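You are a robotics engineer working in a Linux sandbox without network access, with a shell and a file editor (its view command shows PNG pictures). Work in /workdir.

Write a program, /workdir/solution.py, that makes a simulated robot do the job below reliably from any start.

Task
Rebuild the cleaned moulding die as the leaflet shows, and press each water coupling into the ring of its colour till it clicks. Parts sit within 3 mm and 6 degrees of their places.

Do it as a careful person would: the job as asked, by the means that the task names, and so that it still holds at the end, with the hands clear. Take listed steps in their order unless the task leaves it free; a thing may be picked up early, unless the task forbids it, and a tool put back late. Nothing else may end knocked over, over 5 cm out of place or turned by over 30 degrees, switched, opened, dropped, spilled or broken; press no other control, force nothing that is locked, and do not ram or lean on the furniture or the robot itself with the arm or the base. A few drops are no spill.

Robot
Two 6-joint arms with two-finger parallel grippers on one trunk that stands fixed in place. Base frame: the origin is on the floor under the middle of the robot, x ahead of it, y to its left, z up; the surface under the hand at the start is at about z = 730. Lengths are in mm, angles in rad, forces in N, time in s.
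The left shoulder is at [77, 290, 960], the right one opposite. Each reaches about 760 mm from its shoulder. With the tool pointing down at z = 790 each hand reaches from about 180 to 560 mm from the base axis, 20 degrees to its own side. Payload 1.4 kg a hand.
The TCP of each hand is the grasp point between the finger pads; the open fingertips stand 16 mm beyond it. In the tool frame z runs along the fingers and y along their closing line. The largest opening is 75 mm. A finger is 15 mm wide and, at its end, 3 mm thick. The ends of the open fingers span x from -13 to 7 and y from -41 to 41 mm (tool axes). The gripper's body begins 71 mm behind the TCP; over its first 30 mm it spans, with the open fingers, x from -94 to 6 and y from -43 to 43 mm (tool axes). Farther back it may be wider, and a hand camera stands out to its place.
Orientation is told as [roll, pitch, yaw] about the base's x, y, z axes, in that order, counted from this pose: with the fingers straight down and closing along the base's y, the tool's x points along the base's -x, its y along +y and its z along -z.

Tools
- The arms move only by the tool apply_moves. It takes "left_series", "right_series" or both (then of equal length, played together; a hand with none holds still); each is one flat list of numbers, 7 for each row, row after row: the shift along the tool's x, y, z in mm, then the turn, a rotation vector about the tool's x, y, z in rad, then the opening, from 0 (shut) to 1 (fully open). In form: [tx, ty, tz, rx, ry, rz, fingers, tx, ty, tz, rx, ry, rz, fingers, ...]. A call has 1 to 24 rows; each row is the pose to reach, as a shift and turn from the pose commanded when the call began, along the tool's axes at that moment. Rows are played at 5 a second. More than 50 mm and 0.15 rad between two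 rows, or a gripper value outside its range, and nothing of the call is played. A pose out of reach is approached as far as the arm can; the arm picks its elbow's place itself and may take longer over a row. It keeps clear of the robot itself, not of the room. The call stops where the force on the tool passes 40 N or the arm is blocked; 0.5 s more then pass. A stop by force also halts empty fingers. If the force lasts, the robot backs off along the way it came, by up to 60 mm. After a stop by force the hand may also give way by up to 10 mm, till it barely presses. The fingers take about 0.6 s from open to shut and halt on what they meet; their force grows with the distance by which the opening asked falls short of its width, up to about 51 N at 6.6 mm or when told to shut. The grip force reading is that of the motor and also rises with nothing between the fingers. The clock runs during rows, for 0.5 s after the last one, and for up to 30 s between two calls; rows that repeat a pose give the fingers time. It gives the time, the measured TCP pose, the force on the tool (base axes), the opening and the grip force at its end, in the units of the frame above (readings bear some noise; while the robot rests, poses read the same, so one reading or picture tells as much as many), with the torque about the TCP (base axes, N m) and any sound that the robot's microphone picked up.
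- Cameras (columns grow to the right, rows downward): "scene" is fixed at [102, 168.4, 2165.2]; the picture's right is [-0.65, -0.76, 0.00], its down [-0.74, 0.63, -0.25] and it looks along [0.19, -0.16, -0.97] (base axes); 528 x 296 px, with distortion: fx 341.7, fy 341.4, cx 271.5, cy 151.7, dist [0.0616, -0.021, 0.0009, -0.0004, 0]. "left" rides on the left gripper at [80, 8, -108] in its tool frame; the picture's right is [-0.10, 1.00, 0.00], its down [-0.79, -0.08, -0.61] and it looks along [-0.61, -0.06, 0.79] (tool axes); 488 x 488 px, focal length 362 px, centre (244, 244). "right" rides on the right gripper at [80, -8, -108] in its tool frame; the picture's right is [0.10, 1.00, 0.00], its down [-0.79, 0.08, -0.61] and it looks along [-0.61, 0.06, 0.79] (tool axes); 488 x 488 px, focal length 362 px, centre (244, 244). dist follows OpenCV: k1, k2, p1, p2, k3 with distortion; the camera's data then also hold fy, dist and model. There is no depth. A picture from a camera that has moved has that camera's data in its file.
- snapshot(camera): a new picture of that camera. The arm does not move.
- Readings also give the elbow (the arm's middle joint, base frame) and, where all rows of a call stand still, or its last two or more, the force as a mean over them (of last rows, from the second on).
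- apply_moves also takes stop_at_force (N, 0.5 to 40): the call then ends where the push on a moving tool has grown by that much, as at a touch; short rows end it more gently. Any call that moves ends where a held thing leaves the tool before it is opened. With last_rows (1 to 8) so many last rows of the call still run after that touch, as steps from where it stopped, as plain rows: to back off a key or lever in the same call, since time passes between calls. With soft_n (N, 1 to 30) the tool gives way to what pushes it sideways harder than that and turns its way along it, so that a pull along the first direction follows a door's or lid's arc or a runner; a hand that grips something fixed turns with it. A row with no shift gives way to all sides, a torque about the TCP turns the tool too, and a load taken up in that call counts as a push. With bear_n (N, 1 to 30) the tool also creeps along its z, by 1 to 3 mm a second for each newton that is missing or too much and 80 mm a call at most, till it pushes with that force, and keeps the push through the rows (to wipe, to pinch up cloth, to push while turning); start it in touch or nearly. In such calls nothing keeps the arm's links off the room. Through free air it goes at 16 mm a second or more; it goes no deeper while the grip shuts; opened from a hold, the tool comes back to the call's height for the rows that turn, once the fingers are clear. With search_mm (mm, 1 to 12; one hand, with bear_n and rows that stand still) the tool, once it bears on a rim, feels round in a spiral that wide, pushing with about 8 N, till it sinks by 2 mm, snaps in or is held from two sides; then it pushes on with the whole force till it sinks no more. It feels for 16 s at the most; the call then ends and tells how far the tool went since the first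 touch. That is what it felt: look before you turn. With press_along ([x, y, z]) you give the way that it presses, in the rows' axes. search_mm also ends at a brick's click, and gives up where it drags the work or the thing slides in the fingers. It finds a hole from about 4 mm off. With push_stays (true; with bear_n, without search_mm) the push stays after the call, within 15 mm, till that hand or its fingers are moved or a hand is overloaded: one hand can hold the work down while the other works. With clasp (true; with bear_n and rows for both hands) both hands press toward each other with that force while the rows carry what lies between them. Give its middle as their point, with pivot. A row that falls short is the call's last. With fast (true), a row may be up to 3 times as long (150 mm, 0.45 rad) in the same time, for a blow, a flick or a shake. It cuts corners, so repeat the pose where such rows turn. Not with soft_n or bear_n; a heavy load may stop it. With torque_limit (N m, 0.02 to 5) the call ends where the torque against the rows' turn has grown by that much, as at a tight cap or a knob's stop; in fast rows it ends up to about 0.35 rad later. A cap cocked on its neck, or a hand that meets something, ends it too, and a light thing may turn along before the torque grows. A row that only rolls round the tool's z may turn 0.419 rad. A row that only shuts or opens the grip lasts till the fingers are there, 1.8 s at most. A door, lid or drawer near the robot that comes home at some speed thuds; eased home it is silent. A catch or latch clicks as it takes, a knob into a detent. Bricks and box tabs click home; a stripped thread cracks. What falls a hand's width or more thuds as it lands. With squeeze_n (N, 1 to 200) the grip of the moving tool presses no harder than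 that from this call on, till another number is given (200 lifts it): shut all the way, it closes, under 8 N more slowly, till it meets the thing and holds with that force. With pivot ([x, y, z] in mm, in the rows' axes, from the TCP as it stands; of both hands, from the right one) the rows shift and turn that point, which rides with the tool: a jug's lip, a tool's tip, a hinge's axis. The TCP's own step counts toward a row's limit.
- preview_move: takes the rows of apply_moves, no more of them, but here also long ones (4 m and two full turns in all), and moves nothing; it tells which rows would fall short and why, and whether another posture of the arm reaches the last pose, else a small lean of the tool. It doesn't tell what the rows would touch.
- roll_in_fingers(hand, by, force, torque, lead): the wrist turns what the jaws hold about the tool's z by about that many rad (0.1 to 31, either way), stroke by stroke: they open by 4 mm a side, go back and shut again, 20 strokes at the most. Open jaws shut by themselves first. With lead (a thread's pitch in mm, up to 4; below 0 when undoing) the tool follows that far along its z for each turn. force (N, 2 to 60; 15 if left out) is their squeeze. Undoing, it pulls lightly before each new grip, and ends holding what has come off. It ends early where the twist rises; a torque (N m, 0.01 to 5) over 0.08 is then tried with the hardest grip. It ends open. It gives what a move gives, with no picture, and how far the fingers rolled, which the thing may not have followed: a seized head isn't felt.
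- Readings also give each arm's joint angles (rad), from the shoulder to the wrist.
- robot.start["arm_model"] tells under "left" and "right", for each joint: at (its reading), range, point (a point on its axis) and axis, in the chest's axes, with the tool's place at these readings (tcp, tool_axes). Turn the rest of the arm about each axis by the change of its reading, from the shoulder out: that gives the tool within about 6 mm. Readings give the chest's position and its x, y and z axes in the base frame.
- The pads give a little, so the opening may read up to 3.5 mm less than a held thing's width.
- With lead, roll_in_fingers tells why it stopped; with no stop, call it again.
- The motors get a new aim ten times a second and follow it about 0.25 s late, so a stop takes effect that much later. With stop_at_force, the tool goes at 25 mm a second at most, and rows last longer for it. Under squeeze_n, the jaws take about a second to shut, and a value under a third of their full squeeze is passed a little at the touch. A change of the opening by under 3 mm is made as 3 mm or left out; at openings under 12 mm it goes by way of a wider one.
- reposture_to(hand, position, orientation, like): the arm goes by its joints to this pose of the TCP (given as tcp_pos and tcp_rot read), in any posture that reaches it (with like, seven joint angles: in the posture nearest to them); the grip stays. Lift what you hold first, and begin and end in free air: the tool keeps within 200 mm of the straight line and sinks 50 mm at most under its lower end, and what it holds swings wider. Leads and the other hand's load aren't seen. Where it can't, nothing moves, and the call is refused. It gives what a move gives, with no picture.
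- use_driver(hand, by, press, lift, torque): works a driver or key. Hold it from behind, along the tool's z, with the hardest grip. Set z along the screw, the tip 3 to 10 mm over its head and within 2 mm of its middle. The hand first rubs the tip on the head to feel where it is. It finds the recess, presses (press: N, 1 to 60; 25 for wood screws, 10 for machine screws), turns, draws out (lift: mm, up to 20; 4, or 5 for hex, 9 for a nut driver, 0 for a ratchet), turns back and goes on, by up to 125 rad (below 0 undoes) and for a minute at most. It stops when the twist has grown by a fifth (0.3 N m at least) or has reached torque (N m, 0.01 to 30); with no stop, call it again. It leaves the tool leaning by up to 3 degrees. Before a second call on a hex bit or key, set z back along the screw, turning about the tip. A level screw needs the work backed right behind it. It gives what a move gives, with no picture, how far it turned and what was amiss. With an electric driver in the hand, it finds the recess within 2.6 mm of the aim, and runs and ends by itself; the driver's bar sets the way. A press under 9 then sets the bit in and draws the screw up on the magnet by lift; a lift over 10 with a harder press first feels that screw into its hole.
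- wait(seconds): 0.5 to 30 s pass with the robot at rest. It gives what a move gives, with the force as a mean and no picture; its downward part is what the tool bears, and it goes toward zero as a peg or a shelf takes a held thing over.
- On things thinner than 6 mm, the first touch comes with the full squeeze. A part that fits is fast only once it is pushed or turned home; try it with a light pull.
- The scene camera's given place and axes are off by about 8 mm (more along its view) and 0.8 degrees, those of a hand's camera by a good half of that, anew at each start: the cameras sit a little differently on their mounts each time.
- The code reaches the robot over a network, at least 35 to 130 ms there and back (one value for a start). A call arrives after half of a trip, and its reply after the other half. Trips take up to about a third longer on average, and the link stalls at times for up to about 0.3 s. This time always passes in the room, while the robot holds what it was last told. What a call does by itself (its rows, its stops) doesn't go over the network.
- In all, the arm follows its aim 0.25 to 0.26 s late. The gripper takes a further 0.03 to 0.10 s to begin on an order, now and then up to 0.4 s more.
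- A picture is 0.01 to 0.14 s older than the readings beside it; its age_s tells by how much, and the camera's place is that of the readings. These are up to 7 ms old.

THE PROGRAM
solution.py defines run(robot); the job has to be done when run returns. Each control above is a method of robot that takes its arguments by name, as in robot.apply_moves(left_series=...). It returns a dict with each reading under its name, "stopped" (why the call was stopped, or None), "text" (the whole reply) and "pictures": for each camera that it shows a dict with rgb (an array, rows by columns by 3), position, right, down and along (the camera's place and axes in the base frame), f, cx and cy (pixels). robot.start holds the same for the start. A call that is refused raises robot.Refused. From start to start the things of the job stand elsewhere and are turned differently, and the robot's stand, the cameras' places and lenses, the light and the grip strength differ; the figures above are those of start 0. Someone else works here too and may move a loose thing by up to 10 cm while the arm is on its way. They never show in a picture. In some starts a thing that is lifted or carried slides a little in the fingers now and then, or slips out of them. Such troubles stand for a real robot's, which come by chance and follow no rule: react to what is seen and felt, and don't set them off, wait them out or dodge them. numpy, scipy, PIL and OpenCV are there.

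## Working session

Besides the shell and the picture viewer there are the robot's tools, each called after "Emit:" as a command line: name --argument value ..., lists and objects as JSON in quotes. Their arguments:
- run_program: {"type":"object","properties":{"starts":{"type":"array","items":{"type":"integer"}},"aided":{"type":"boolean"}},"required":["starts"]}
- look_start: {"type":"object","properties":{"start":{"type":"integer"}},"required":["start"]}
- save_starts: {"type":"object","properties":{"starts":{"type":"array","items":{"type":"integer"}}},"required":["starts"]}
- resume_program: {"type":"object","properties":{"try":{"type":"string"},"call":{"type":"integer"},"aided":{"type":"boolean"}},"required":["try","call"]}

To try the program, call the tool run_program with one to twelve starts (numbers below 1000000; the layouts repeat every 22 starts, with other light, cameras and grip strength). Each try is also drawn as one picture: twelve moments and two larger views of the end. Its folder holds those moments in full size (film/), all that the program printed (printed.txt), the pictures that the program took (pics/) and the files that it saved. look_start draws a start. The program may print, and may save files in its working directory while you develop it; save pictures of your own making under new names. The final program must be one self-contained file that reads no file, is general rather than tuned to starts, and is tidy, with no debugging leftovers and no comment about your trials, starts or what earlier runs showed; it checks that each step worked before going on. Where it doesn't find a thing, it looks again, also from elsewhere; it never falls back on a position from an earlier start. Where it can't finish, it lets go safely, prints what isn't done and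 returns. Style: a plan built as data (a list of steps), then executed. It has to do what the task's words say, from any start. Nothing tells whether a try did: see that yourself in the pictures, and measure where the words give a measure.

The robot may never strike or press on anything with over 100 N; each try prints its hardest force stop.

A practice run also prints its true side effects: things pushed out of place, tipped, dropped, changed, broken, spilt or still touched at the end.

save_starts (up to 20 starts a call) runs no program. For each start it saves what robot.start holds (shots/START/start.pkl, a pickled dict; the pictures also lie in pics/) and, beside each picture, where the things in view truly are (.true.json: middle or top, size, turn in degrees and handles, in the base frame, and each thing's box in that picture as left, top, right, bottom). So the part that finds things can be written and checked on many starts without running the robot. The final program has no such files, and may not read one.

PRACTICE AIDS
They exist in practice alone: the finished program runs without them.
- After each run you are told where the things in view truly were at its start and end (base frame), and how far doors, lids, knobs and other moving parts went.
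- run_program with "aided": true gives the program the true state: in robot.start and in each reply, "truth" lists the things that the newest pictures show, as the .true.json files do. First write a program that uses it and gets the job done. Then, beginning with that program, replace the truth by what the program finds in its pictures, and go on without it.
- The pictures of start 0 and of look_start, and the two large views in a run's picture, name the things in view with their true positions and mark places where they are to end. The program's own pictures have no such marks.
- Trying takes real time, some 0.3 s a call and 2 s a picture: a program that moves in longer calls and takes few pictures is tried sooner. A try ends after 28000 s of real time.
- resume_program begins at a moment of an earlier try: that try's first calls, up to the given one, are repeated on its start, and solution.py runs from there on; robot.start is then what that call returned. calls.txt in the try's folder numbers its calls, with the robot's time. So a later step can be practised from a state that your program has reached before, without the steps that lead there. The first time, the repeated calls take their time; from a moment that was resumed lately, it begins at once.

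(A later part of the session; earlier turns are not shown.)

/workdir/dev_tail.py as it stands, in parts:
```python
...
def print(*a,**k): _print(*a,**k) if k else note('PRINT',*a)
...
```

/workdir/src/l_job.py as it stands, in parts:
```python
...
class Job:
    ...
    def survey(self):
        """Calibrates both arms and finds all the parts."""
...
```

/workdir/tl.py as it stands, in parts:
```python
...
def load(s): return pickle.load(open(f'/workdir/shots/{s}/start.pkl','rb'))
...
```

Emit:
run_program --starts '[0,1,2]' --aided true

```text
start 0: the program ran to its end; ended at 701 s after 461 calls; force stops 0; side effects: half core short1 is still touched; picture: runs/015_start0/film.png
truly, at the start (base frame, mm): copper insert middle [328.0, 180.0, 753.0], turned -90.0 degrees; short core pin middle [446.0, 126.0, 754.0], turned 155.0 degrees; tall core pin middle [486.0, 362.0, 761.0], turned 138.0 degrees; steel insert middle [387.0, 381.0, 753.0], turned 103.0 degrees; tall core pin middle [523.0, 176.0, 761.0], turned -25.0 degrees; brass insert middle [541.0, 267.0, 753.0], turned 38.0 degrees; tall core pin middle [522.0, 208.0, 761.0], turned 151.0 degrees; thick guide pillar middle [507.0, -189.0, 774.0], turned -173.0 degrees; guide pillar middle [546.0, -145.0, 774.0], turned -105.0 degrees; guide pillar middle [576.0, -227.0, 766.0], turned -102.0 degrees; guide pillar middle [550.0, -429.0, 774.0], turned 8.0 degrees; lock block middle [323.0, -320.0, 753.0], turned -90.0 degrees; lock block middle [323.0, -380.0, 753.0], turned -90.0 degrees; sprue bush middle [323.0, -245.0, 754.0], turned -90.0 degrees; blue water coupling middle [576.0, -279.0, 739.0], turned -47.0 degrees; red water coupling middle [532.0, -275.0, 747.0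], turned 126.0 degrees
truly, at the end (base frame, mm): copper insert middle [427.0, 31.0, 772.0], turned -90.0 degrees; short core pin middle [446.0, 126.0, 754.0], turned 155.0 degrees; tall core pin middle [486.0, 363.0, 761.0], turned 138.0 degrees; steel insert middle [428.0, -29.0, 772.0], turned 90.0 degrees; short core pin middle [411.0, -88.0, 858.0], turned 162.0 degrees; brass insert middle [428.0, -89.0, 779.0], turned -90.0 degrees; short core pin middle [449.0, 372.0, 754.0], turned -79.0 degrees; thick guide pillar middle [507.0, -188.0, 774.0], turned -173.0 degrees; guide pillar middle [546.0, -144.0, 774.0], turned -105.0 degrees; guide pillar middle [576.0, -227.0, 766.0], turned -102.0 degrees; guide pillar middle [550.0, -428.0, 774.0], turned 8.0 degrees; lock block middle [323.0, -320.0, 753.0], turned -90.0 degrees; lock block middle [323.0, -380.0, 753.0], turned -90.0 degrees; sprue bush middle [323.0, -245.0, 754.0], turned -90.0 degrees; red water coupling middle [532.0, -275.0, 747.0], turned 126.0 degrees; red water coupling middle [453.0, -435.0, 746.0], turned -35.0 degrees
t recent call last):
  File "solution.py", line 2088, in run
    d=job.fit(step);res.append('+' if d else f'[{i}]');note('RESULT',d)
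  File "solution.py", line 1985, in fit
    place = self.carry(part, move, step.click and move.place is seat)
  File "solution.py", line 1948, in carry
    raise Trouble(f"the {part.name} cannot be put down")
<run_path>.Trouble: the short core pin cannot be put down

++[2] real 661

start 1: the program ran to its end; ended at 728 s after 472 calls; force stops 0; side effects: half core short1 is still touched; picture: runs/015_start1/film.png
truly, at the start (base frame, mm): copper insert middle [539.0, 229.0, 753.0], turned 35.0 degrees; tall core pin middle [411.0, 361.0, 761.0], turned -29.0 degrees; steel insert middle [475.0, 376.0, 753.0], turned -156.0 degrees; short core pin middle [341.0, 388.0, 754.0], turned 11.0 degrees; tall core pin middle [452.0, 180.0, 761.0], turned -5.0 degrees; brass insert middle [328.0, 260.0, 753.0], turned -90.0 degrees; tall core pin middle [256.0, 398.0, 753.0], turned -88.0 degrees; thick guide pillar middle [488.0, -340.0, 775.0], turned -90.0 degrees; guide pillar middle [533.0, -55.0, 774.0], turned -96.0 degrees; guide pillar middle [567.0, -182.0, 766.0], turned -12.0 degrees; guide pillar middle [448.0, -383.0, 774.0], turned -118.0 degrees; lock block middle [536.0, -338.0, 753.0], turned 8.0 degrees; lock block middle [458.0, -441.0, 753.0], turned -53.0 degrees; sprue bush middle [567.0, -287.0, 745.0], turned 115.0 degrees; blue water coupling middle [551.0, -108.0, 746.0], turned -60.0 degrees; red water coupling middle [462.0, -198.0, 747.0], turned -75.0 degrees
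truly, at the end (base frame, mm): copper insert middle [428.0, 30.0, 772.0], turned 91.0 degrees; steel insert middle [428.0, -30.0, 772.0], turned 90.0 degrees; short core pin middle [405.0, -91.0, 839.0], turned -27.0 degrees; brass insert middle [428.0, -91.0, 779.0], turned -90.0 degrees; thick guide pillar middle [488.0, -340.0, 775.0], turned -90.0 degrees; guide pillar middle [533.0, -55.0, 774.0], turned -96.0 degrees; guide pillar middle [567.0, -182.0, 766.0], turned -12.0 degrees; guide pillar middle [448.0, -383.0, 774.0], turned -118.0 degrees; lock block middle [536.0, -338.0, 753.0], turned 8.0 degrees; lock block middle [458.0, -441.0, 753.0], turned -53.0 degrees; sprue bush middle [567.0, -287.0, 745.0], turned 115.0 degrees; blue water coupling middle [551.0, -108.0, 746.0], turned -60.0 degrees; red water coupling middle [462.0, -198.0, 747.0], turned -75.0 degrees; red water coupling middle [534.0, -399.0, 747.0], turned 180.0 degrees; blue water coupling middle [535.0, -190.0, 747.0], turned 4.0 degrees; die plate middle [428.0, -30.0, 755.0], turned -90.0 degrees
t recent call last):
  File "solution.py", line 2088, in run
    d=job.fit(step);res.append('+' if d else f'[{i}]');note('RESULT',d)
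  File "solution.py", line 1985, in fit
    place = self.carry(part, move, step.click and move.place is seat)
  File "solution.py", line 1948, in carry
    raise Trouble(f"the {part.name} cannot be put down")
<run_path>.Trouble: the short core pin cannot be put down

++[2] real 703

start 2: the program ran to its end; ended at 925 s after 568 calls; force stops 0; side effects: half core short2 is still touched; picture: runs/015_start2/film.png
truly, at the start (base frame, mm): copper insert middle [278.0, 230.0, 753.0], turned -90.0 degrees; short core pin middle [307.0, 423.0, 754.0], turned -50.0 degrees; steel insert middle [482.0, 415.0, 753.0], turned 45.0 degrees; short core pin middle [235.0, 408.0, 754.0], turned -12.0 degrees; tall core pin middle [397.0, 433.0, 761.0], turned -12.0 degrees; brass insert middle [493.0, 227.0, 753.0], turned -164.0 degrees; short core pin middle [391.0, 201.0, 754.0], turned 152.0 degrees; tall core pin middle [362.0, 468.0, 736.0], turned 0.0 degrees; thick guide pillar middle [407.0, -248.0, 774.0], turned 53.0 degrees; guide pillar middle [503.0, -285.0, 774.0], turned -70.0 degrees; guide pillar middle [475.0, -157.0, 774.0], turned 0.0 degrees; guide pillar middle [473.0, -384.0, 774.0], turned 162.0 degrees; lock block middle [273.0, -270.0, 753.0], turned -90.0 degrees; lock block middle [507.0, -346.0, 753.0], turned -90.0 degrees; sprue bush middle [273.0, -195.0, 754.0], turned -90.0 degrees; blue water coupling middle [494.0, -243.0, 747.0], turned -6.0 degrees
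truly, at the end (base frame, mm): copper insert middle [379.0, 80.0, 772.0], turned -90.0 degrees; short core pin middle [366.0, -40.0, 788.0], turned -130.0 degrees; steel insert middle [378.0, 20.0, 772.0], turned -90.0 degrees; brass insert middle [378.0, -40.0, 772.0], turned 90.0 degrees; short core pin middle [352.0, -39.0, 868.0], turned 135.0 degrees; tall core pin middle [362.0, 468.0, 736.0], turned 0.0 degrees; thick guide pillar middle [407.0, -248.0, 774.0], turned 53.0 degrees; guide pillar middle [503.0, -285.0, 774.0], turned -70.0 degrees; guide pillar middle [475.0, -157.0, 774.0], turned 0.0 degrees; guide pillar middle [473.0, -384.0, 774.0], turned 162.0 degrees; lock block middle [273.0, -270.0, 753.0], turned -90.0 degrees; lock block middle [507.0, -346.0, 753.0], turned -90.0 degrees; sprue bush middle [273.0, -195.0, 754.0], turned -90.0 degrees; blue water coupling middle [494.0, -244.0, 747.0], turned -6.0 degrees; red water coupling middle [492.0, -119.0, 746.0], turned -78.0 degrees; red water coupling middle [402.0, -392.0, 746.0], turned -14.0 degrees
t recent call last):
  File "solution.py", line 2088, in run
    d=job.fit(step);res.append('+' if d else f'[{i}]');note('RESULT',d)
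  File "solution.py", line 1985, in fit
    place = self.carry(part, move, step.click and move.place is seat)
  File "solution.py", line 1948, in carry
    raise Trouble(f"the {part.name} cannot be put down")
<run_path>.Trouble: the short core pin cannot be put down

+[1]+ real 873
```

```bash
cd /workdir; grep -v 'align\|settled' runs/015_start0/log.txt | cut -c1-190 | head -100
```

```text
[153 202s] found 20 [] real 173
[153 202s] STEP 0 copper insert 0 60 real 173
[153 202s]  TAKE copper insert [-100.   209.8  -20. ] up1.00 left risk 0.77 lean -0.00 roll +0.00 w44+9 held [ 1.  0. 21.] -> [ 0. 60.  0.] 1
[160 226s]   fit see pic 160 share 0.81 d [ 0.7 -0.5 -0.4] [1.2 0.2 0.2] at [-99.3 209.2 -20.3]
[171 239s]   crept to [-99.2 207.8   0.6] miss [-0.1 -0.1 -0.2] F [-0.4  0.1  0. ]
[172 240s]   grip 0 gap 43.9 N 51.3 miss [-0.3 -0.4 -0.2]
[172 240s]  took True
[177 247s]   fit hand pic 177 share 0.78 d [ 0.1  0.  -0.3] [0.2 0.5 0.1] at [ 0.9  0.  20.9]
[179 253s]   brought [ 0. 60.  0.] lean +0.01 early 0.0
[183 256s]   crept to [-0.1 59.3 36.9] miss [ 0.1  0.5 -1.5] F [ 0.2 -0.9 -4. ]
[184 257s]   enter True tip xy off [ 0.3 -0.4] depth 5.6 F [ 0.1 -0.4 -4.4]
[187 261s]   grip 54.0 gap 53.9 N 0.1 miss [ 0.2 -0.4  0.9]
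[189 262s]   fit seat pic 189 share 0.85 d [-0.6 -0.  -2.6] [ 1.2  0.1 -0.1] at [-0.3 59.7 -2.6]
[189 262s] RESULT True
[189 262s] STEP 1 steel insert 0 0 real 228
[189 262s]  TAKE steel insert [-41.1 411.  -20. ] up1.00 left risk 0.82 lean +0.26 roll +0.00 w44+9 held [ 5.  0. 21.] -> [0. 0. 0.] 1
[193 268s]   fit see pic 193 share 0.88 d [-0.2  0.3  0.1] [ 0.2 -0.2  0.1] at [-41.3 411.3 -19.9]
[204 281s]   crept to [-41.5 411.8   1.6] miss [-0.8  0.   0.2] F [ 0.  -0.7  0.7]
[205 282s]   grip 0 gap 43.9 N 51.0 miss [-0.4  0.1  0.3]
[205 282s]  took True
[211 292s]   fit hand pic 211 share 0.75 d [ 0.7 -0.1  3.4] [ 0.  -2.5 -0.1] at [ 5.7 -0.1 24.2]
[213 298s]   brought [0. 0. 0.] lean +0.22 early 0.0
[218 302s]   crept to [ 0.1 -0.3 40.8] miss [ 0.8 -1.3 -0.1] F [-0.5 -0.4 -4.6]
[220 305s]   push -4.0 miss [ 0.6 -1.  11.4] F [ 0.9 -2.6  3.2] False
[220 305s]   enter True tip xy off [-0.6  1.2] depth 17.4 F [ 0.9 -2.6  3.2]
[223 309s]   grip 54.0 gap 53.8 N 0.0 miss [ 2.1 -1.3  3.3]
[225 310s]   fit seat pic 225 share 0.77 d [ 0.2 -0.6 -1.2] [ 0.7  0.3 -0.1] at [-0.3  0.6 -1.2]
[225 310s] RESULT True
[225 310s] STEP 2 brass insert 0 -60 real 273
[225 310s]  TAKE brass insert [113.2 297.1 -20.3] up1.00 left risk 1.18 lean +0.53 roll +0.00 w44+9 held [ 9.  0. 21.] -> [  0. -60.   0.] 1
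[229 318s]   fit see pic 229 share 0.83 d [0.1 1.4 0.1] [ 0.1  0.  -0. ] at [113.3 298.6 -20.2]
[240 331s]   crept to [111.1 296.9   2.5] miss [-2.7  1.1 -2.6] F [ 0.3 -0.7  0.2]
[241 332s]   grip 0 gap 43.8 N 51.4 miss [-2.9 -0.4 -2.2]
[241 332s]  took True
[248 343s]   fit hand pic 248 share 0.73 d [-2.1  0.4  3.3] [ 0.4 -0.3 -0.2] at [ 9.6  0.4 25.9]
[251 353s]   brought [  0. -60.   0.] lean +0.52 early 0.0
[256 357s]   crept to [ -0.6 -55.5  43.2] miss [-0.7  0.3 -1.2] F [-0.3  0.5 -4. ]
[258 360s]   push -4.0 miss [ 1.5 -1.1 -0.8] F [ 1.9 -1.1  5.8] False
[258 360s]   enter True tip xy off [-1.2  1.2] depth 5.2 F [ 1.9 -1.1  5.8]
[261 365s]   grip 54.0 gap 53.7 N 0.0 miss [-1.1  4.4 -8. ]
[263 366s]   fit seat pic 263 share 0.30 d [0.5 0.1 9.6] [-0.2  0.3 -0.3] at [ -0.7 -58.7   9.6]
[289 405s]  SEARCHED brass insert [ -1.2 -58.8   0. ] new [] missing ['brass insert']
[384 538s] RESULT False
[384 538s] STEP 3 short core pin -12 -60 real 461
[384 538s]  TAKE short core pin [-199.   162.9  -26.2] up1.00 right risk 0.75 lean -0.26 roll +0.00 w12+9 held [-1.4  0.  11.7] -> [-12.  -60.   16.5] 1
[390 554s]   fit see pic 390 share 0.58 d [-0.3  4.3  0.1] [0.3 0.3 0. ] at [-199.4  167.2  -26.1]
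[390 554s]  took False
[390 554s]  TAKE short core pin [-199.4  167.2  -26.1] up1.00 right risk 0.75 lean -0.27 roll +0.00 w12+9 held [-1.4  0.  11.7] -> [-12.  -60.   16.5] 1
[393 559s]   fit see pic 393 share 0.61 d [-0.5 -0.5  0.1] [ 0.2  0.1 -0. ] at [-199.9  166.7  -26. ]
[405 576s]   crept to [-198.4  165.7  -14.3] miss [0.5 0.3 0.5] F [-0.1  0.3  0.5]
[406 577s]   grip 0 gap 11.0 N 50.9 miss [0.2 0.4 1. ]
[406 577s]  took True
[412 588s]   fit hand pic 412 share 0.74 d [ 1.5  0.1 -1.2] [0.1 0.6 0. ] at [-0.2  0.1  9.9]
[414 594s]   brought [-12.  -60.   16.5] lean -0.25 early 0.0
[418 597s]   crept to [-10.3 -61.4  42.1] miss [ 0.9  0.6 -6. ] F [-1.4 -0.9  3.4]
[420 600s]   push -4.0 miss [  1.2   0.9 -10.2] F [-0.2 -2.9  9. ] False
[422 618s]   FEEL moved [-0.3  0.1 -1.6] the right tool went since the first touch: [-0.7, -1.5, -0.8]
[422 618s]   enter False tip xy off [-1.7  0. ] depth -3.8 F [ 1.3 -3.4  9.6]
[422 618s] PRINT the short core pin does not go in
[428 624s]   fit hand pic 428 share 0.80 d [ 0.6  0.1 -1. ] [-0.1 -0.3 -0. ] at [0.3 0.1 8.9]
[431 634s]   brought [-12.  -60.   16.5] lean -0.26 early 0.0
[435 637s]   crept to [-10.  -61.7  41. ] miss [-0.8 -0.1 -7.5] F [-0.3 -1.8  4.2]
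[437 640s]   push -4.0 miss [  0.2  -0.  -11.5] F [ 0.2 -2.7  9.2] False
[439 657s]   FEEL moved [-0.1 -0.2 -1.6] the right tool went since the first touch: [-0.8, -1.5, -0.9]
[439 657s]   enter False tip xy off [-0.5  0.5] depth -5.2 F [ 1.9 -3.3  9.4]
[439 657s] PRINT the short core pin does not go in
[445 663s]   fit hand pic 445 share 0.83 d [ 0.5 -0.  -0.8] [-0.  -0.4 -0. ] at [0.8 0.1 8.1]
[447 669s]   brought [-12.  -60.   16.5] lean -0.26 early 0.0
[451 672s]   crept to [ -9.7 -61.9  40.1] miss [-0.6 -0.7 -7.9] F [ 1.1 -1.3  5.3]
[453 675s]   push -4.0 miss [  0.4   0.4 -11.9] F [ 2.  -2.5 10.5] False
[455 693s]   FEEL moved [-0.4 -0.7 -2.1] the right tool went since the first touch: [-0.9, -1.5, -0.9]
[455 693s]   enter False tip xy off [-1.6 -0.5] depth -5.4 F [ 1.1 -4.3 10.6]
[455 693s] PRINT the short core pin does not go in
[457 695s] PRINT no place for the short core pin as it is held
[459 698s] PRINT no place for the short core pin as it is held
[461 701s] PRINT no place for the short core pin as it is held
[461 701s] Traceback (most recent call last):
  File "solution.py", line 2088, in run
    d=job.fit(step);res.append('+' if d else f'[{i}]');note('RESULT',d)
  File "solution.py", line 1985, in fit
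    place = self.carry(part, move, step.click and move.place is seat)
  File "solution.py", line 1948, in carry
    raise Trouble(f"the {part.name} cannot be put down")
<run_path>.Trouble: the short core pin cannot be put down
```

```bash
cd /workdir && grep -v 'align\|settled\|took True\|File\|^  *[a-z].*(' runs/015_start1/log.txt | cut -c1-170 | sed -n 2,48p; echo; grep -v 'align\|settled\|took True' runs/015_start2/log.txt | cut -c1-170 | sed -n 2,70p
```

```text
[153 196s] STEP 0 copper insert 0 60 real 182
[153 196s]  TAKE copper insert [111.1 259.2 -20.5] up1.00 left risk 0.81 lean +0.26 roll +0.00 w44+9 held [ 5.  0. 21.] -> [ 0. 60.  0.] 1
[160 226s]   fit see pic 160 share 0.78 d [ 0.8  0.5 -0.3] [ 0.  -0.1 -0. ] at [111.8 259.7 -20.7]
[172 243s]   crept to [111.4 260.2   0.8] miss [ 1.4 -0.6  1. ] F [-1.4 -0.4  0. ]
[173 245s]   grip 0 gap 43.7 N 57.5 miss [-0.6  0.2  1.1]
[179 252s]   fit hand pic 179 share 0.74 d [-0.   0.1  0.9] [-0.2 -0.6  0.1] at [ 3.2  0.1 21.3]
[181 258s]   brought [ 0. 60.  0.] lean +0.25 early 0.0
[185 261s]   crept to [-2.2 60.  37.4] miss [0.2 0.6 0.4] F [ 1.3 -0.6 -4.7]
[187 264s]   push -4.0 miss [ 0.4 -2.  -2.6] F [-1.3 -0.2  6.2] False
[189 277s] TEXT apply_moves stopped in row 2 (left hand): it sank and bears again, or is held from two sides; the commanded pose is now the measured one | the left tool w
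[189 277s]   FEEL moved [  0.7  -2.3 -15.8] the left tool went since the first touch: [1.4, -1.8, -16.0] stopped in row 2 (left hand): it sank and bears again, or is held
[189 277s]   enter True tip xy off [ 0.4 -0.9] depth 18.6 F [ 0.3 -1.9  1.5]
[192 280s]   grip 54.0 gap 53.8 N 0.0 miss [ 0.3  1.2 -0. ]
[194 282s]   fit seat pic 194 share 0.84 d [ 0.4  1.  -2.5] [-0.1  0.3  0. ] at [ 0.7 60.1 -2.5]
[194 282s] RESULT True
[194 282s] STEP 1 steel insert 0 0 real 255
[194 282s]  TAKE steel insert [ 47.3 406.  -20.2] up1.00 left risk 0.82 lean +0.27 roll -0.00 w44+9 held [ 5.  0. 21.] -> [0. 0. 0.] 1
[198 287s]   fit see pic 198 share 0.84 d [0.8 0.3 0.4] [ 0.2 -0.8  0. ] at [ 48.2 406.3 -19.8]
[211 308s]   crept to [ 47.2 405.9   1.8] miss [ 0.4 -0.2  0.5] F [ 0.  -0.4  0.6]
[212 310s]   grip 0 gap 43.9 N 58.0 miss [-0.1 -0.4  0.5]
[218 320s]   fit hand pic 218 share 0.70 d [ 0.8  0.2 -0.7] [ 0.2  1.1 -0.1] at [ 5.3  0.2 19.8]
[220 325s]   brought [0. 0. 0.] lean +0.28 early 0.0
[224 328s]   crept to [-0.2  0.4 36.5] miss [-0.1  0.4  0.1] F [-0.9  1.2 -4.4]
[226 331s]   push -4.0 miss [ 0.1 -1.1 11.7] F [ 1.  -0.3  2.3] False
[226 331s]   enter True tip xy off [-0.3  1.5] depth 17.8 F [ 1.  -0.3  2.3]
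[229 335s]   grip 54.0 gap 54.0 N 0.1 miss [0.8 2.  1.4]
[231 337s]   fit seat pic 231 share 0.80 d [ 0.1 -0.6 -1.3] [0.3 0.1 0.2] at [-0.1  0.8 -1.3]
[231 337s] RESULT True
[231 337s] STEP 2 brass insert 0 -60 real 309
[231 337s]  TAKE brass insert [-100.   289.9  -19.7] up1.00 left risk 1.18 lean +0.52 roll +0.00 w44+9 held [ 9.  0. 21.] -> [  0. -60.   0.] 1
[236 345s]   fit see pic 236 share 0.76 d [ 0.2 -0.5 -0.9] [ 0.3 -0.1  0.2] at [-99.9 289.3 -20.5]
[249 367s]   crept to [-99.9 291.9   2.2] miss [-1.2  0.4 -0.5] F [-0.2 -0.1  0.3]
[250 368s]   grip 0 gap 43.9 N 57.3 miss [-0.2  0.3  0.4]
[256 378s]   fit hand pic 256 share 0.76 d [-1.2  0.1 -0.1] [ 0.2 -0.6 -0. ] at [ 8.3  0.1 21.2]
[259 388s]   brought [  0. -60.   0.] lean +0.51 early 0.0
[264 392s]   crept to [ -0.2 -56.8  38.5] miss [-0.2 -0.1 -1.7] F [-0.8  0.4 -4.6]
[266 394s]   push -4.0 miss [-0.5 -1.5 -2.5] F [ 0.  -0.1 10.2] False
[266 394s]   enter True tip xy off [0.5 1.7] depth 3.5 F [ 0.  -0.1 10.2]
[269 399s]   grip 54.0 gap 54.0 N 0.1 miss [  1.1   1.7 -14. ]
[271 400s]   fit seat pic 271 share 0.37 d [-0.6  0.1  9.7] [-0.6 -0.5  0.6] at [ -0.  -58.2   9.7]
[297 436s]  SEARCHED brass insert [  0.5 -58.3   0. ] new [] missing ['brass insert']
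[392 565s] RESULT False
[392 565s] STEP 3 short core pin -12 -60 real 503
[392 565s]  TAKE short core pin [-87.1 417.9 -17.8] up1.00 left risk 0.76 lean -0.13 roll +0.00 w12+9 held [ 0.4  0.  12. ] -> [-12.  -60.   16.5] 1
[400 580s]   fit see pic 400 share 0.72 d [-0.3  0.6  0.1] [-0.2 -0.1  0. ] at [-87.4 418.5 -17.7]
[412 598s]   crept to [-87.9 420.5  -5.8] miss [0.5 0.3 0.5] F [-0.3  0.2  0.4]
[413 599s]   grip 0 gap 10.8 N 58.1 miss [-0.9 -0.3  0.8]

[148 203s] STEP 0 copper insert 0 60 real 181
[148 203s]  TAKE copper insert [-100.   209.7  -19.9] up1.00 left risk 0.76 lean -0.00 roll +0.00 w44+9 held [ 1.  0. 21.] -> [ 0. 60.  0.] 1
[154 227s]   fit see pic 154 share 0.02 d [1.7 0.3 0. ] [ 0.  -0.1  8.8] at [-98.3 210.  -19.9]
[181 270s]  SEARCHED copper insert [-100.   209.7  -19.9] new [('copper insert', [-39.8, 177.8, -20.0], np.float64(1.0), 0.99)] missing []
[181 270s]  took False
[181 270s]  TAKE copper insert [-39.8 177.8 -20. ] up1.00 left risk 0.76 lean +0.00 roll -0.00 w44+9 held [ 1.  0. 21.] -> [ 0. 60.  0.] 1
[185 277s]   fit see pic 185 share 0.86 d [ 0.1  0.1 -0.1] [ 0.2 -0.1 -0.1] at [-39.7 177.8 -20.1]
[196 291s]   crept to [-38.8 177.8   0.9] miss [-1.1  0.5 -0.1] F [ 0.2 -0.7  0.9]
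[197 292s]   grip 0 gap 43.7 N 55.9 miss [-1.   0.4 -0.2]
[202 299s]   fit hand pic 202 share 0.72 d [-0.3  0.1  0.6] [-0.1  0.7 -0.1] at [ 1.8  0.1 21.8]
[205 310s]   brought [ 0. 60.  0.] lean +0.01 early 0.0
[210 314s]   crept to [ 1.5 60.  37.8] miss [ 0.9 -0.4  0.8] F [-0.9  0.6 -4.7]
[212 317s]   push -4.0 miss [-1.7  0.5 10.8] F [-0.2  0.5 -0.4] False
[212 317s]   enter True tip xy off [ 1.6 -0.1] depth 16.8 F [-0.2  0.5 -0.4]
[215 321s]   grip 54.0 gap 53.7 N 0.0 miss [-4.4  3.9 -2.1]
[217 322s]   fit seat pic 217 share 0.90 d [-0.6  0.1 -2.6] [-0.2 -0.3  0. ] at [ 1.1 59.9 -2.6]
[217 322s] RESULT True
[217 322s] STEP 1 steel insert 0 0 real 271
[217 322s]  TAKE steel insert [104.3 395.3 -20.6] up1.00 left risk 0.77 lean +0.01 roll +0.00 w44+9 held [ 1.  0. 21.] -> [0. 0. 0.] 1
[220 328s]   fit see pic 220 share 0.76 d [ 1.   1.1 -0. ] [ 0.1 -0.3 -0.3] at [105.3 396.4 -20.6]
[231 342s]   crept to [105.8 396.9   0.4] miss [-0.8 -0.4  0.1] F [0.8 0.7 0.6]
[232 343s]   grip 0 gap 43.9 N 56.2 miss [ 0.1 -0.3  0.4]
[238 354s]   fit hand pic 238 share 0.77 d [ 0.2  0.2 -0.9] [-0.   1.8 -0.1] at [ 2.   0.2 20. ]
[241 364s]   brought [0. 0. 0.] lean +0.03 early 0.0
[246 368s]   crept to [-0.2 -1.4 36.1] miss [-0.4  0.2 -0.3] F [ 0.   0.2 -3.8]
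[248 371s]   push -4.0 miss [ 1.5  1.4 11.2] F [-0.7  0.6  1.5] False
[248 371s]   enter True tip xy off [-1.6 -1.3] depth 17.1 F [-0.7  0.6  1.5]
[251 375s]   grip 54.0 gap 53.9 N 0.0 miss [0.  0.5 2.8]
[253 377s]   fit seat pic 253 share 0.54 d [0.7 0.3 3. ] [-0.9  0.3 -0.1] at [-0.9 -1.   3. ]
[253 377s]  TAKE steel insert [-0.9 -1.   3. ] up1.00 left risk 0.76 lean +0.02 roll -0.01 w44+9 held [ 1.  0. 21.] -> [0. 0. 0.] 1
[256 380s]   fit see pic 256 share 0.48 d [ 1.7  2.  -0.1] [ 0.  -0.1  0.4] at [0.8 1.  2.8]
[284 418s]  SEARCHED steel insert [-0.9 -1.   3. ] new [] missing ['steel insert']
[284 418s]  took False
[381 566s] RESULT False
[381 566s] STEP 2 brass insert 0 -60 real 475
[381 566s]  TAKE brass insert [115.3 207.2 -20.8] up1.00 left risk 0.81 lean +0.26 roll +0.00 w44+9 held [ 5.  0. 21.] -> [  0. -60.   0.] 1
[387 585s]   fit see pic 387 share 0.86 d [0.4 1.3 0.2] [0.1 0.1 0. ] at [115.7 208.5 -20.6]
[399 603s]   crept to [115.2 208.3   1. ] miss [-0.2  0.1 -1.1] F [ 0.9 -1.1 -0.2]
[400 605s]   grip 0 gap 43.9 N 56.0 miss [ 0.2  0.7 -0.5]
[406 614s]   fit hand pic 406 share 0.81 d [-0.4 -0.  -0.3] [-0.1  0.7  0. ] at [ 5.1 -0.  21.8]
[410 630s]   brought [  0. -60.   0.] lean +0.27 early 0.0
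[415 634s]   crept to [  0.1 -59.1  38.3] miss [ 0.2 -0.9 -0.5] F [-0.7  1.7 -4.1]
[417 637s]   push -4.0 miss [-0.2 -0.7 -3.9] F [-2.3  2.2  6.1] False
[419 642s] TEXT apply_moves stopped in row 2 (left hand): it sank and bears again, or is held from two sides; the commanded pose is now the measured one | the left tool w
[419 642s]   FEEL moved [ -0.6   0.2 -15.6] the left tool went since the first touch: [-1.0, -0.6, -15.4] stopped in row 2 (left hand): it sank and bears again, or is hel
[419 642s]   enter True tip xy off [-0.4  0.8] depth 17.2 F [-0.2  0.6 -3.3]
[422 645s]   grip 54.0 gap 53.9 N 0.0 miss [0.4 0.1 0.7]
[424 647s]   fit seat pic 424 share 0.93 d [-0.2 -0.4 -1.7] [ 0.3 -0.3 -0.4] at [ -0.3 -59.6  -1.7]
[424 647s] RESULT True
[424 647s] STEP 3 short core pin -12 -60 real 554
[424 647s]  TAKE short core pin [-71.3 403.  -17.8] up1.00 left risk 0.82 lean -0.00 roll -0.00 w12+9 held [ 0.5  0.  17.5] -> [-12.2 -59.7  14.9] 1
[429 656s]   fit see pic 429 share 0.79 d [0.  0.7 0.1] [0.2 0.3 0. ] at [-71.3 403.7 -17.8]
[440 670s]   crept to [-70.8 403.3  -0.3] miss [-1.4 -1.1 -0.5] F [ 0.7 -0.6  0.2]
[441 671s]   grip 0 gap 10.9 N 56.7 miss [-1.7 -1.  -0.4]
[447 682s]   fit hand pic 447 share 0.65 d [ 0.5 -0.3  0. ] [ 0.1  1.3 -0. ] at [ 1.2 -0.3 18.1]
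[451 697s]   brought [-12.2 -59.7  14.9] lean +0.02 early 0.0
[456 702s]   crept to [-12.7 -60.4  49. ] miss [-0.   0.2 -0.7] F [ 0.1 -0.2 -0.5]
[457 703s]   enter True tip xy off [0.4 0.8] depth 5.6 F [ 0.  -0.5  0.3]
[460 707s]   grip 22.0 gap 21.9 N 0.2 miss [ 1.  -1.1  1.4]
[462 709s]   fit seat pic 462 share 0.44 d [ 0.1 -0.1  1.3] [ 0.1 -0.2 -0. ] at [-11.7 -59.   16.2]
[489 751s]  SEARCHED short core pin [-11.8 -58.9  14.9] new [] missing ['steel insert', 'short core pin']
[489 751s]  TAKE short core pin [ 13.  180.9 -18.4] up1.00 left risk 0.82 lean +0.00 roll +0.00 w12+9 held [ 0.5  0.  17.5] -> [-12.2 -59.7  14.9] 1
[494 764s]   fit see pic 494 share 0.64 d [-0.1 -0.1  0.1] [-0.3  0.1  0. ] at [ 12.9 180.8 -18.3]
[505 778s]   crept to [ 13.1 181.3  -0.8] miss [-0.2  0.2  0.4] F [0.8 0.2 0.8]
[506 779s]   grip 0 gap 10.9 N 56.6 miss [-0.7 -0.4  0.3]
[511 787s]   fit hand pic 511 share 0.79 d [ 0.1  0.  -0.3] [-0.2 -0.3 -0. ] at [ 0.6  0.  16.8]
[515 802s]   brought [-12.2 -59.7  14.9] lean -0.01 early 0.0
[520 806s]   crept to [-11.8 -59.1  47.7] miss [ -0.7   3.2 -16.7] F [ 1.3  0.7 13.3]
[522 809s]   push -4.0 miss [ -0.6   3.5 -22.8] F [-0.3  1.5 18.2] False
```

View /workdir/runs/015_start0/sheet0.jpg

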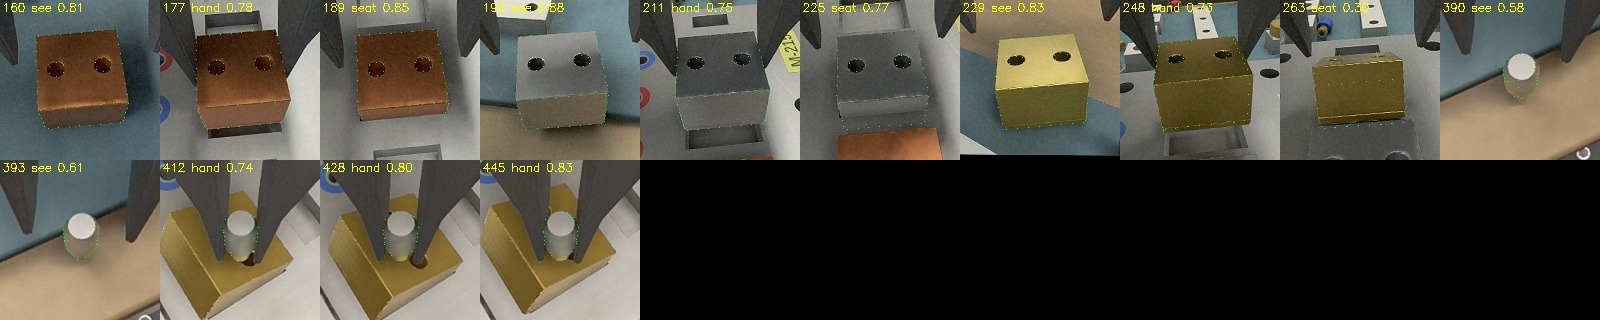

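```bash
cd /workdir && python3 - <<'EOF'
import cv2,numpy as np,pickle
a=cv2.imread('runs/015_start2/sheet0.jpg');t=[a[r*160:r*160+160,c*160:c*160+160] for r in range(2) for c in range(10)]
cv2.imwrite('v/a.png',cv2.resize(np.vstack([np.hstack(t[5:10]),np.hstack(t[10:15])]),None,fx=2,fy=2,interpolation=cv2.INTER_CUBIC))
R=pickle.load(open('runs/015_start2/recs.pkl','rb'));print(R[3]['truth'][:2])
EOF
```

```text
[{'name': 'copper insert', 'centre': [378.0, 80.0, 772.0], 'size': [44.0, 44.0, 30.0], 'yaw': -90.0, 'tilt': 0, 'foot_top_z': [757.0, 787.0]}, {'name': 'short core pin', 'centre': [307.0, 423.0, 754.0], 'size': [12.0, 12.0, 33.0], 'yaw': -50.0, 'tilt': 0, 'foot_top_z': [738.0, 771.0]}]
```

View /workdir/v/a.png

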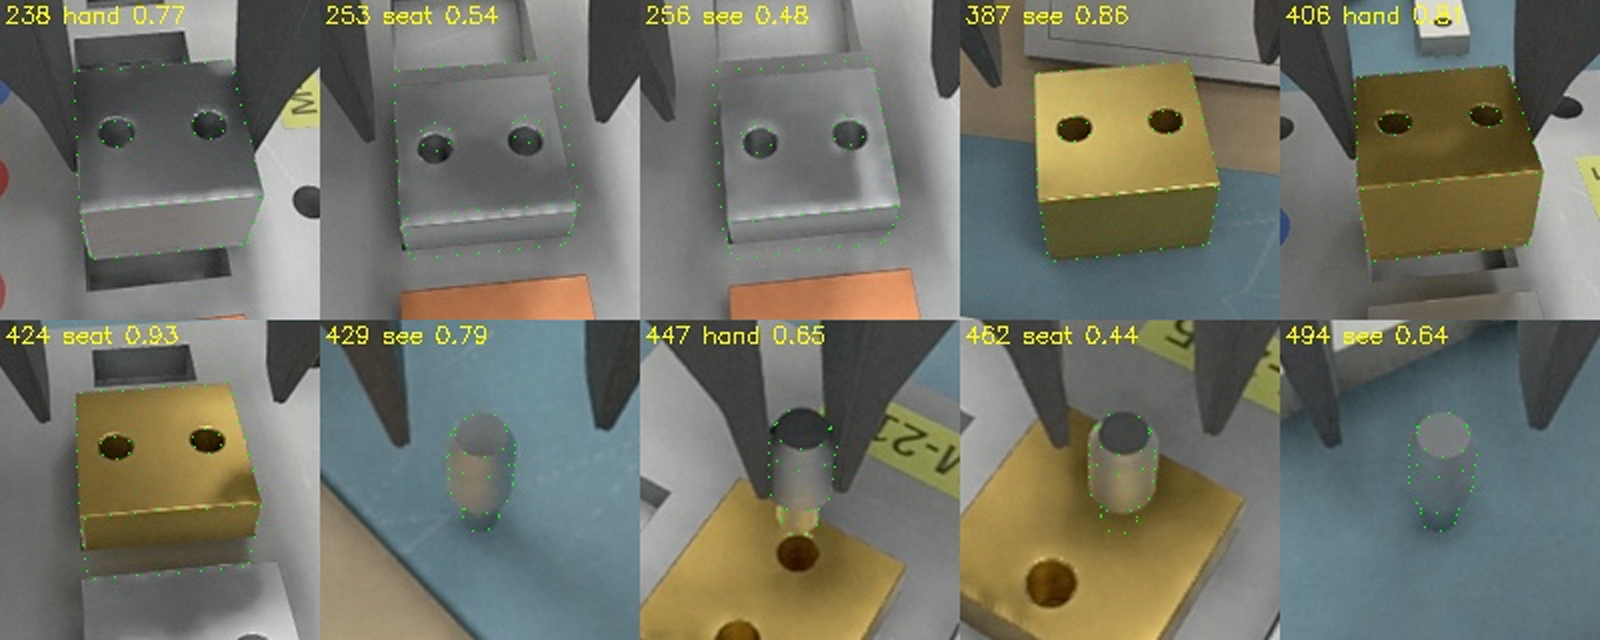

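```bash
cd /workdir && python3 - <<'EOF'
import pickle,json,glob
R=pickle.load(open('runs/015_start2/recs.pkl','rb'))
seen=set()
for r in R:
    for t in r['truth']:
        k=(t['name'],tuple(t.get('foot_top_z',())))
        if k not in seen and ('die' in t['name'] or 'mat' in t['name'] or 'rack' in t['name'] or abs(t['centre'][0]-378)<30 and abs(t['centre'][1]-20)<80): seen.add(k);print(t)
f=glob.glob('shots/0/pics/*scene.true.json')+glob.glob('shots/0/*/*scene*true.json')
d=json.load(open(f[0]));print({t['name']:t.get('foot_top_z') for t in (d if isinstance(d,list) else d['things'])})
EOF
```

```text
{'name': 'copper insert', 'centre': [376.0, 83.0, 800.0], 'size': [44.0, 44.0, 30.0], 'yaw': -90.0, 'tilt': 0, 'foot_top_z': [785.0, 815.0]}
{'name': 'copper insert', 'centre': [378.0, 80.0, 772.0], 'size': [44.0, 44.0, 30.0], 'yaw': -90.0, 'tilt': 0, 'foot_top_z': [757.0, 787.0]}
{'name': 'steel insert', 'centre': [375.0, 18.0, 806.0], 'size': [44.0, 44.0, 30.0], 'yaw': -90.0, 'tilt': 0, 'foot_top_z': [791.0, 821.0]}
{'name': 'steel insert', 'centre': [378.0, 20.0, 772.0], 'size': [44.0, 44.0, 30.0], 'yaw': -90.0, 'tilt': 0, 'foot_top_z': [757.0, 787.0]}
{'name': 'brass insert', 'centre': [377.0, -35.0, 804.0], 'size': [44.0, 44.0, 30.0], 'yaw': 90.0, 'tilt': 1, 'foot_top_z': [788.0, 819.0]}
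{'name': 'brass insert', 'centre': [378.0, -39.0, 772.0], 'size': [44.0, 44.0, 30.0], 'yaw': 90.0, 'tilt': 0, 'foot_top_z': [757.0, 787.0]}
{'name': 'short core pin', 'centre': [366.0, -39.0, 818.0], 'size': [12.0, 12.0, 33.0], 'yaw': -155.0, 'tilt': 1, 'foot_top_z': [801.0, 835.0]}
{'name': 'short core pin', 'centre': [366.0, -39.0, 788.0], 'size': [12.0, 12.0, 33.0], 'yaw': -155.0, 'tilt': 0, 'foot_top_z': [772.0, 805.0]}
{'name': 'short core pin', 'centre': [365.0, -40.0, 821.0], 'size': [12.0, 12.0, 33.0], 'yaw': 136.0, 'tilt': 0, 'foot_top_z': [805.0, 838.0]}
{'copper insert': [738.0, 768.0], 'short core pin': [738.0, 771.0], 'tall core pin': [738.0, 785.0], 'steel insert': [738.0, 768.0], 'brass insert': [738.0, 768.0], 'thick guide pillar': [738.0, 810.0], 'guide pillar': [738.0, 810.0], 'lock block': [738.0, 768.0], 'sprue bush': [739.0, 770.0], 'blue water coupling': [727.0, 752.0], 'red water coupling': [735.0, 759.0]}
```

```bash
cd /workdir && python3 - <<'EOF'
import pickle,json,glob
seen={}
for f in glob.glob('shots/*/*/*.true.json')+glob.glob('start0/pics/*.true.json'):
    d=json.load(open(f))
    for t in (d if isinstance(d,list) else d['things']):
        if not any(k in t['name'] for k in('insert','pin','pillar','lock b','sprue','coupling')) or 'rack' in t['name']: seen.setdefault(t['name'],t)
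for t in seen.values(): print({k:v for k,v in t.items() if k not in('box',)})
EOF
grep -n "die plate" -r runs/015_start1/*.txt | head -2 | cut -c1-200
```

```text
(no output)
```

```bash
cd /workdir && python3 - <<'EOF'
import pickle,json,glob
seen={}
for f in glob.glob('runs/*/recs.pkl'):
    for r in pickle.load(open(f,'rb')):
        for t in r['truth'] or []: seen.setdefault(t['name'],t)
for f in glob.glob('runs/01[01]*/survey.pkl'):
    for t in pickle.load(open(f,'rb'))['truth']: seen.setdefault(t['name'],t)
for n,t in seen.items():
    if not any(k in n for k in('insert','pin','pillar','lock b','sprue','coupling')): print(t)
print(list(seen))
EOF
```

```text
{'name': 'die plate', 'centre': [428.0, -30.0, 755.0], 'size': [260.0, 160.0, 35.0], 'yaw': -90.0, 'tilt': 0, 'foot_top_z': [738.0, 773.0]}
{'name': 'mould kit board', 'centre': [398.0, -30.0, 744.0], 'size': [840.0, 320.0, 29.0], 'yaw': -90.0, 'tilt': 0, 'foot_top_z': [730.0, 759.0]}
{'name': 'lens case', 'centre': [391.0, -597.0, 745.0], 'size': [226.0, 306.0, 30.0], 'yaw': -90.0, 'tilt': 0, 'foot_top_z': [730.0, 760.0]}
{'name': 'lens cloth', 'centre': [693.0, -512.0, 750.0], 'corners': [[557.0, -501.0, 744.0], [562.0, -551.0, 738.0], [791.0, -524.0, 760.0], [783.0, -482.0, 731.0]], 'top_z': 786.0, 'own_corners': [[783.0, -482.0, 731.0], [700.0, -530.0, 730.0], [557.0, -524.0, 731.0], [682.0, -476.0, 761.0]], 'lies_open': 0.16}
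['copper insert', 'short core pin', 'steel insert', 'brass insert', 'thick guide pillar', 'guide pillar', 'lock block', 'sprue bush', 'blue water coupling', 'red water coupling', 'die plate', 'mould kit board', 'tall core pin', 'lens case', 'lens cloth']
```

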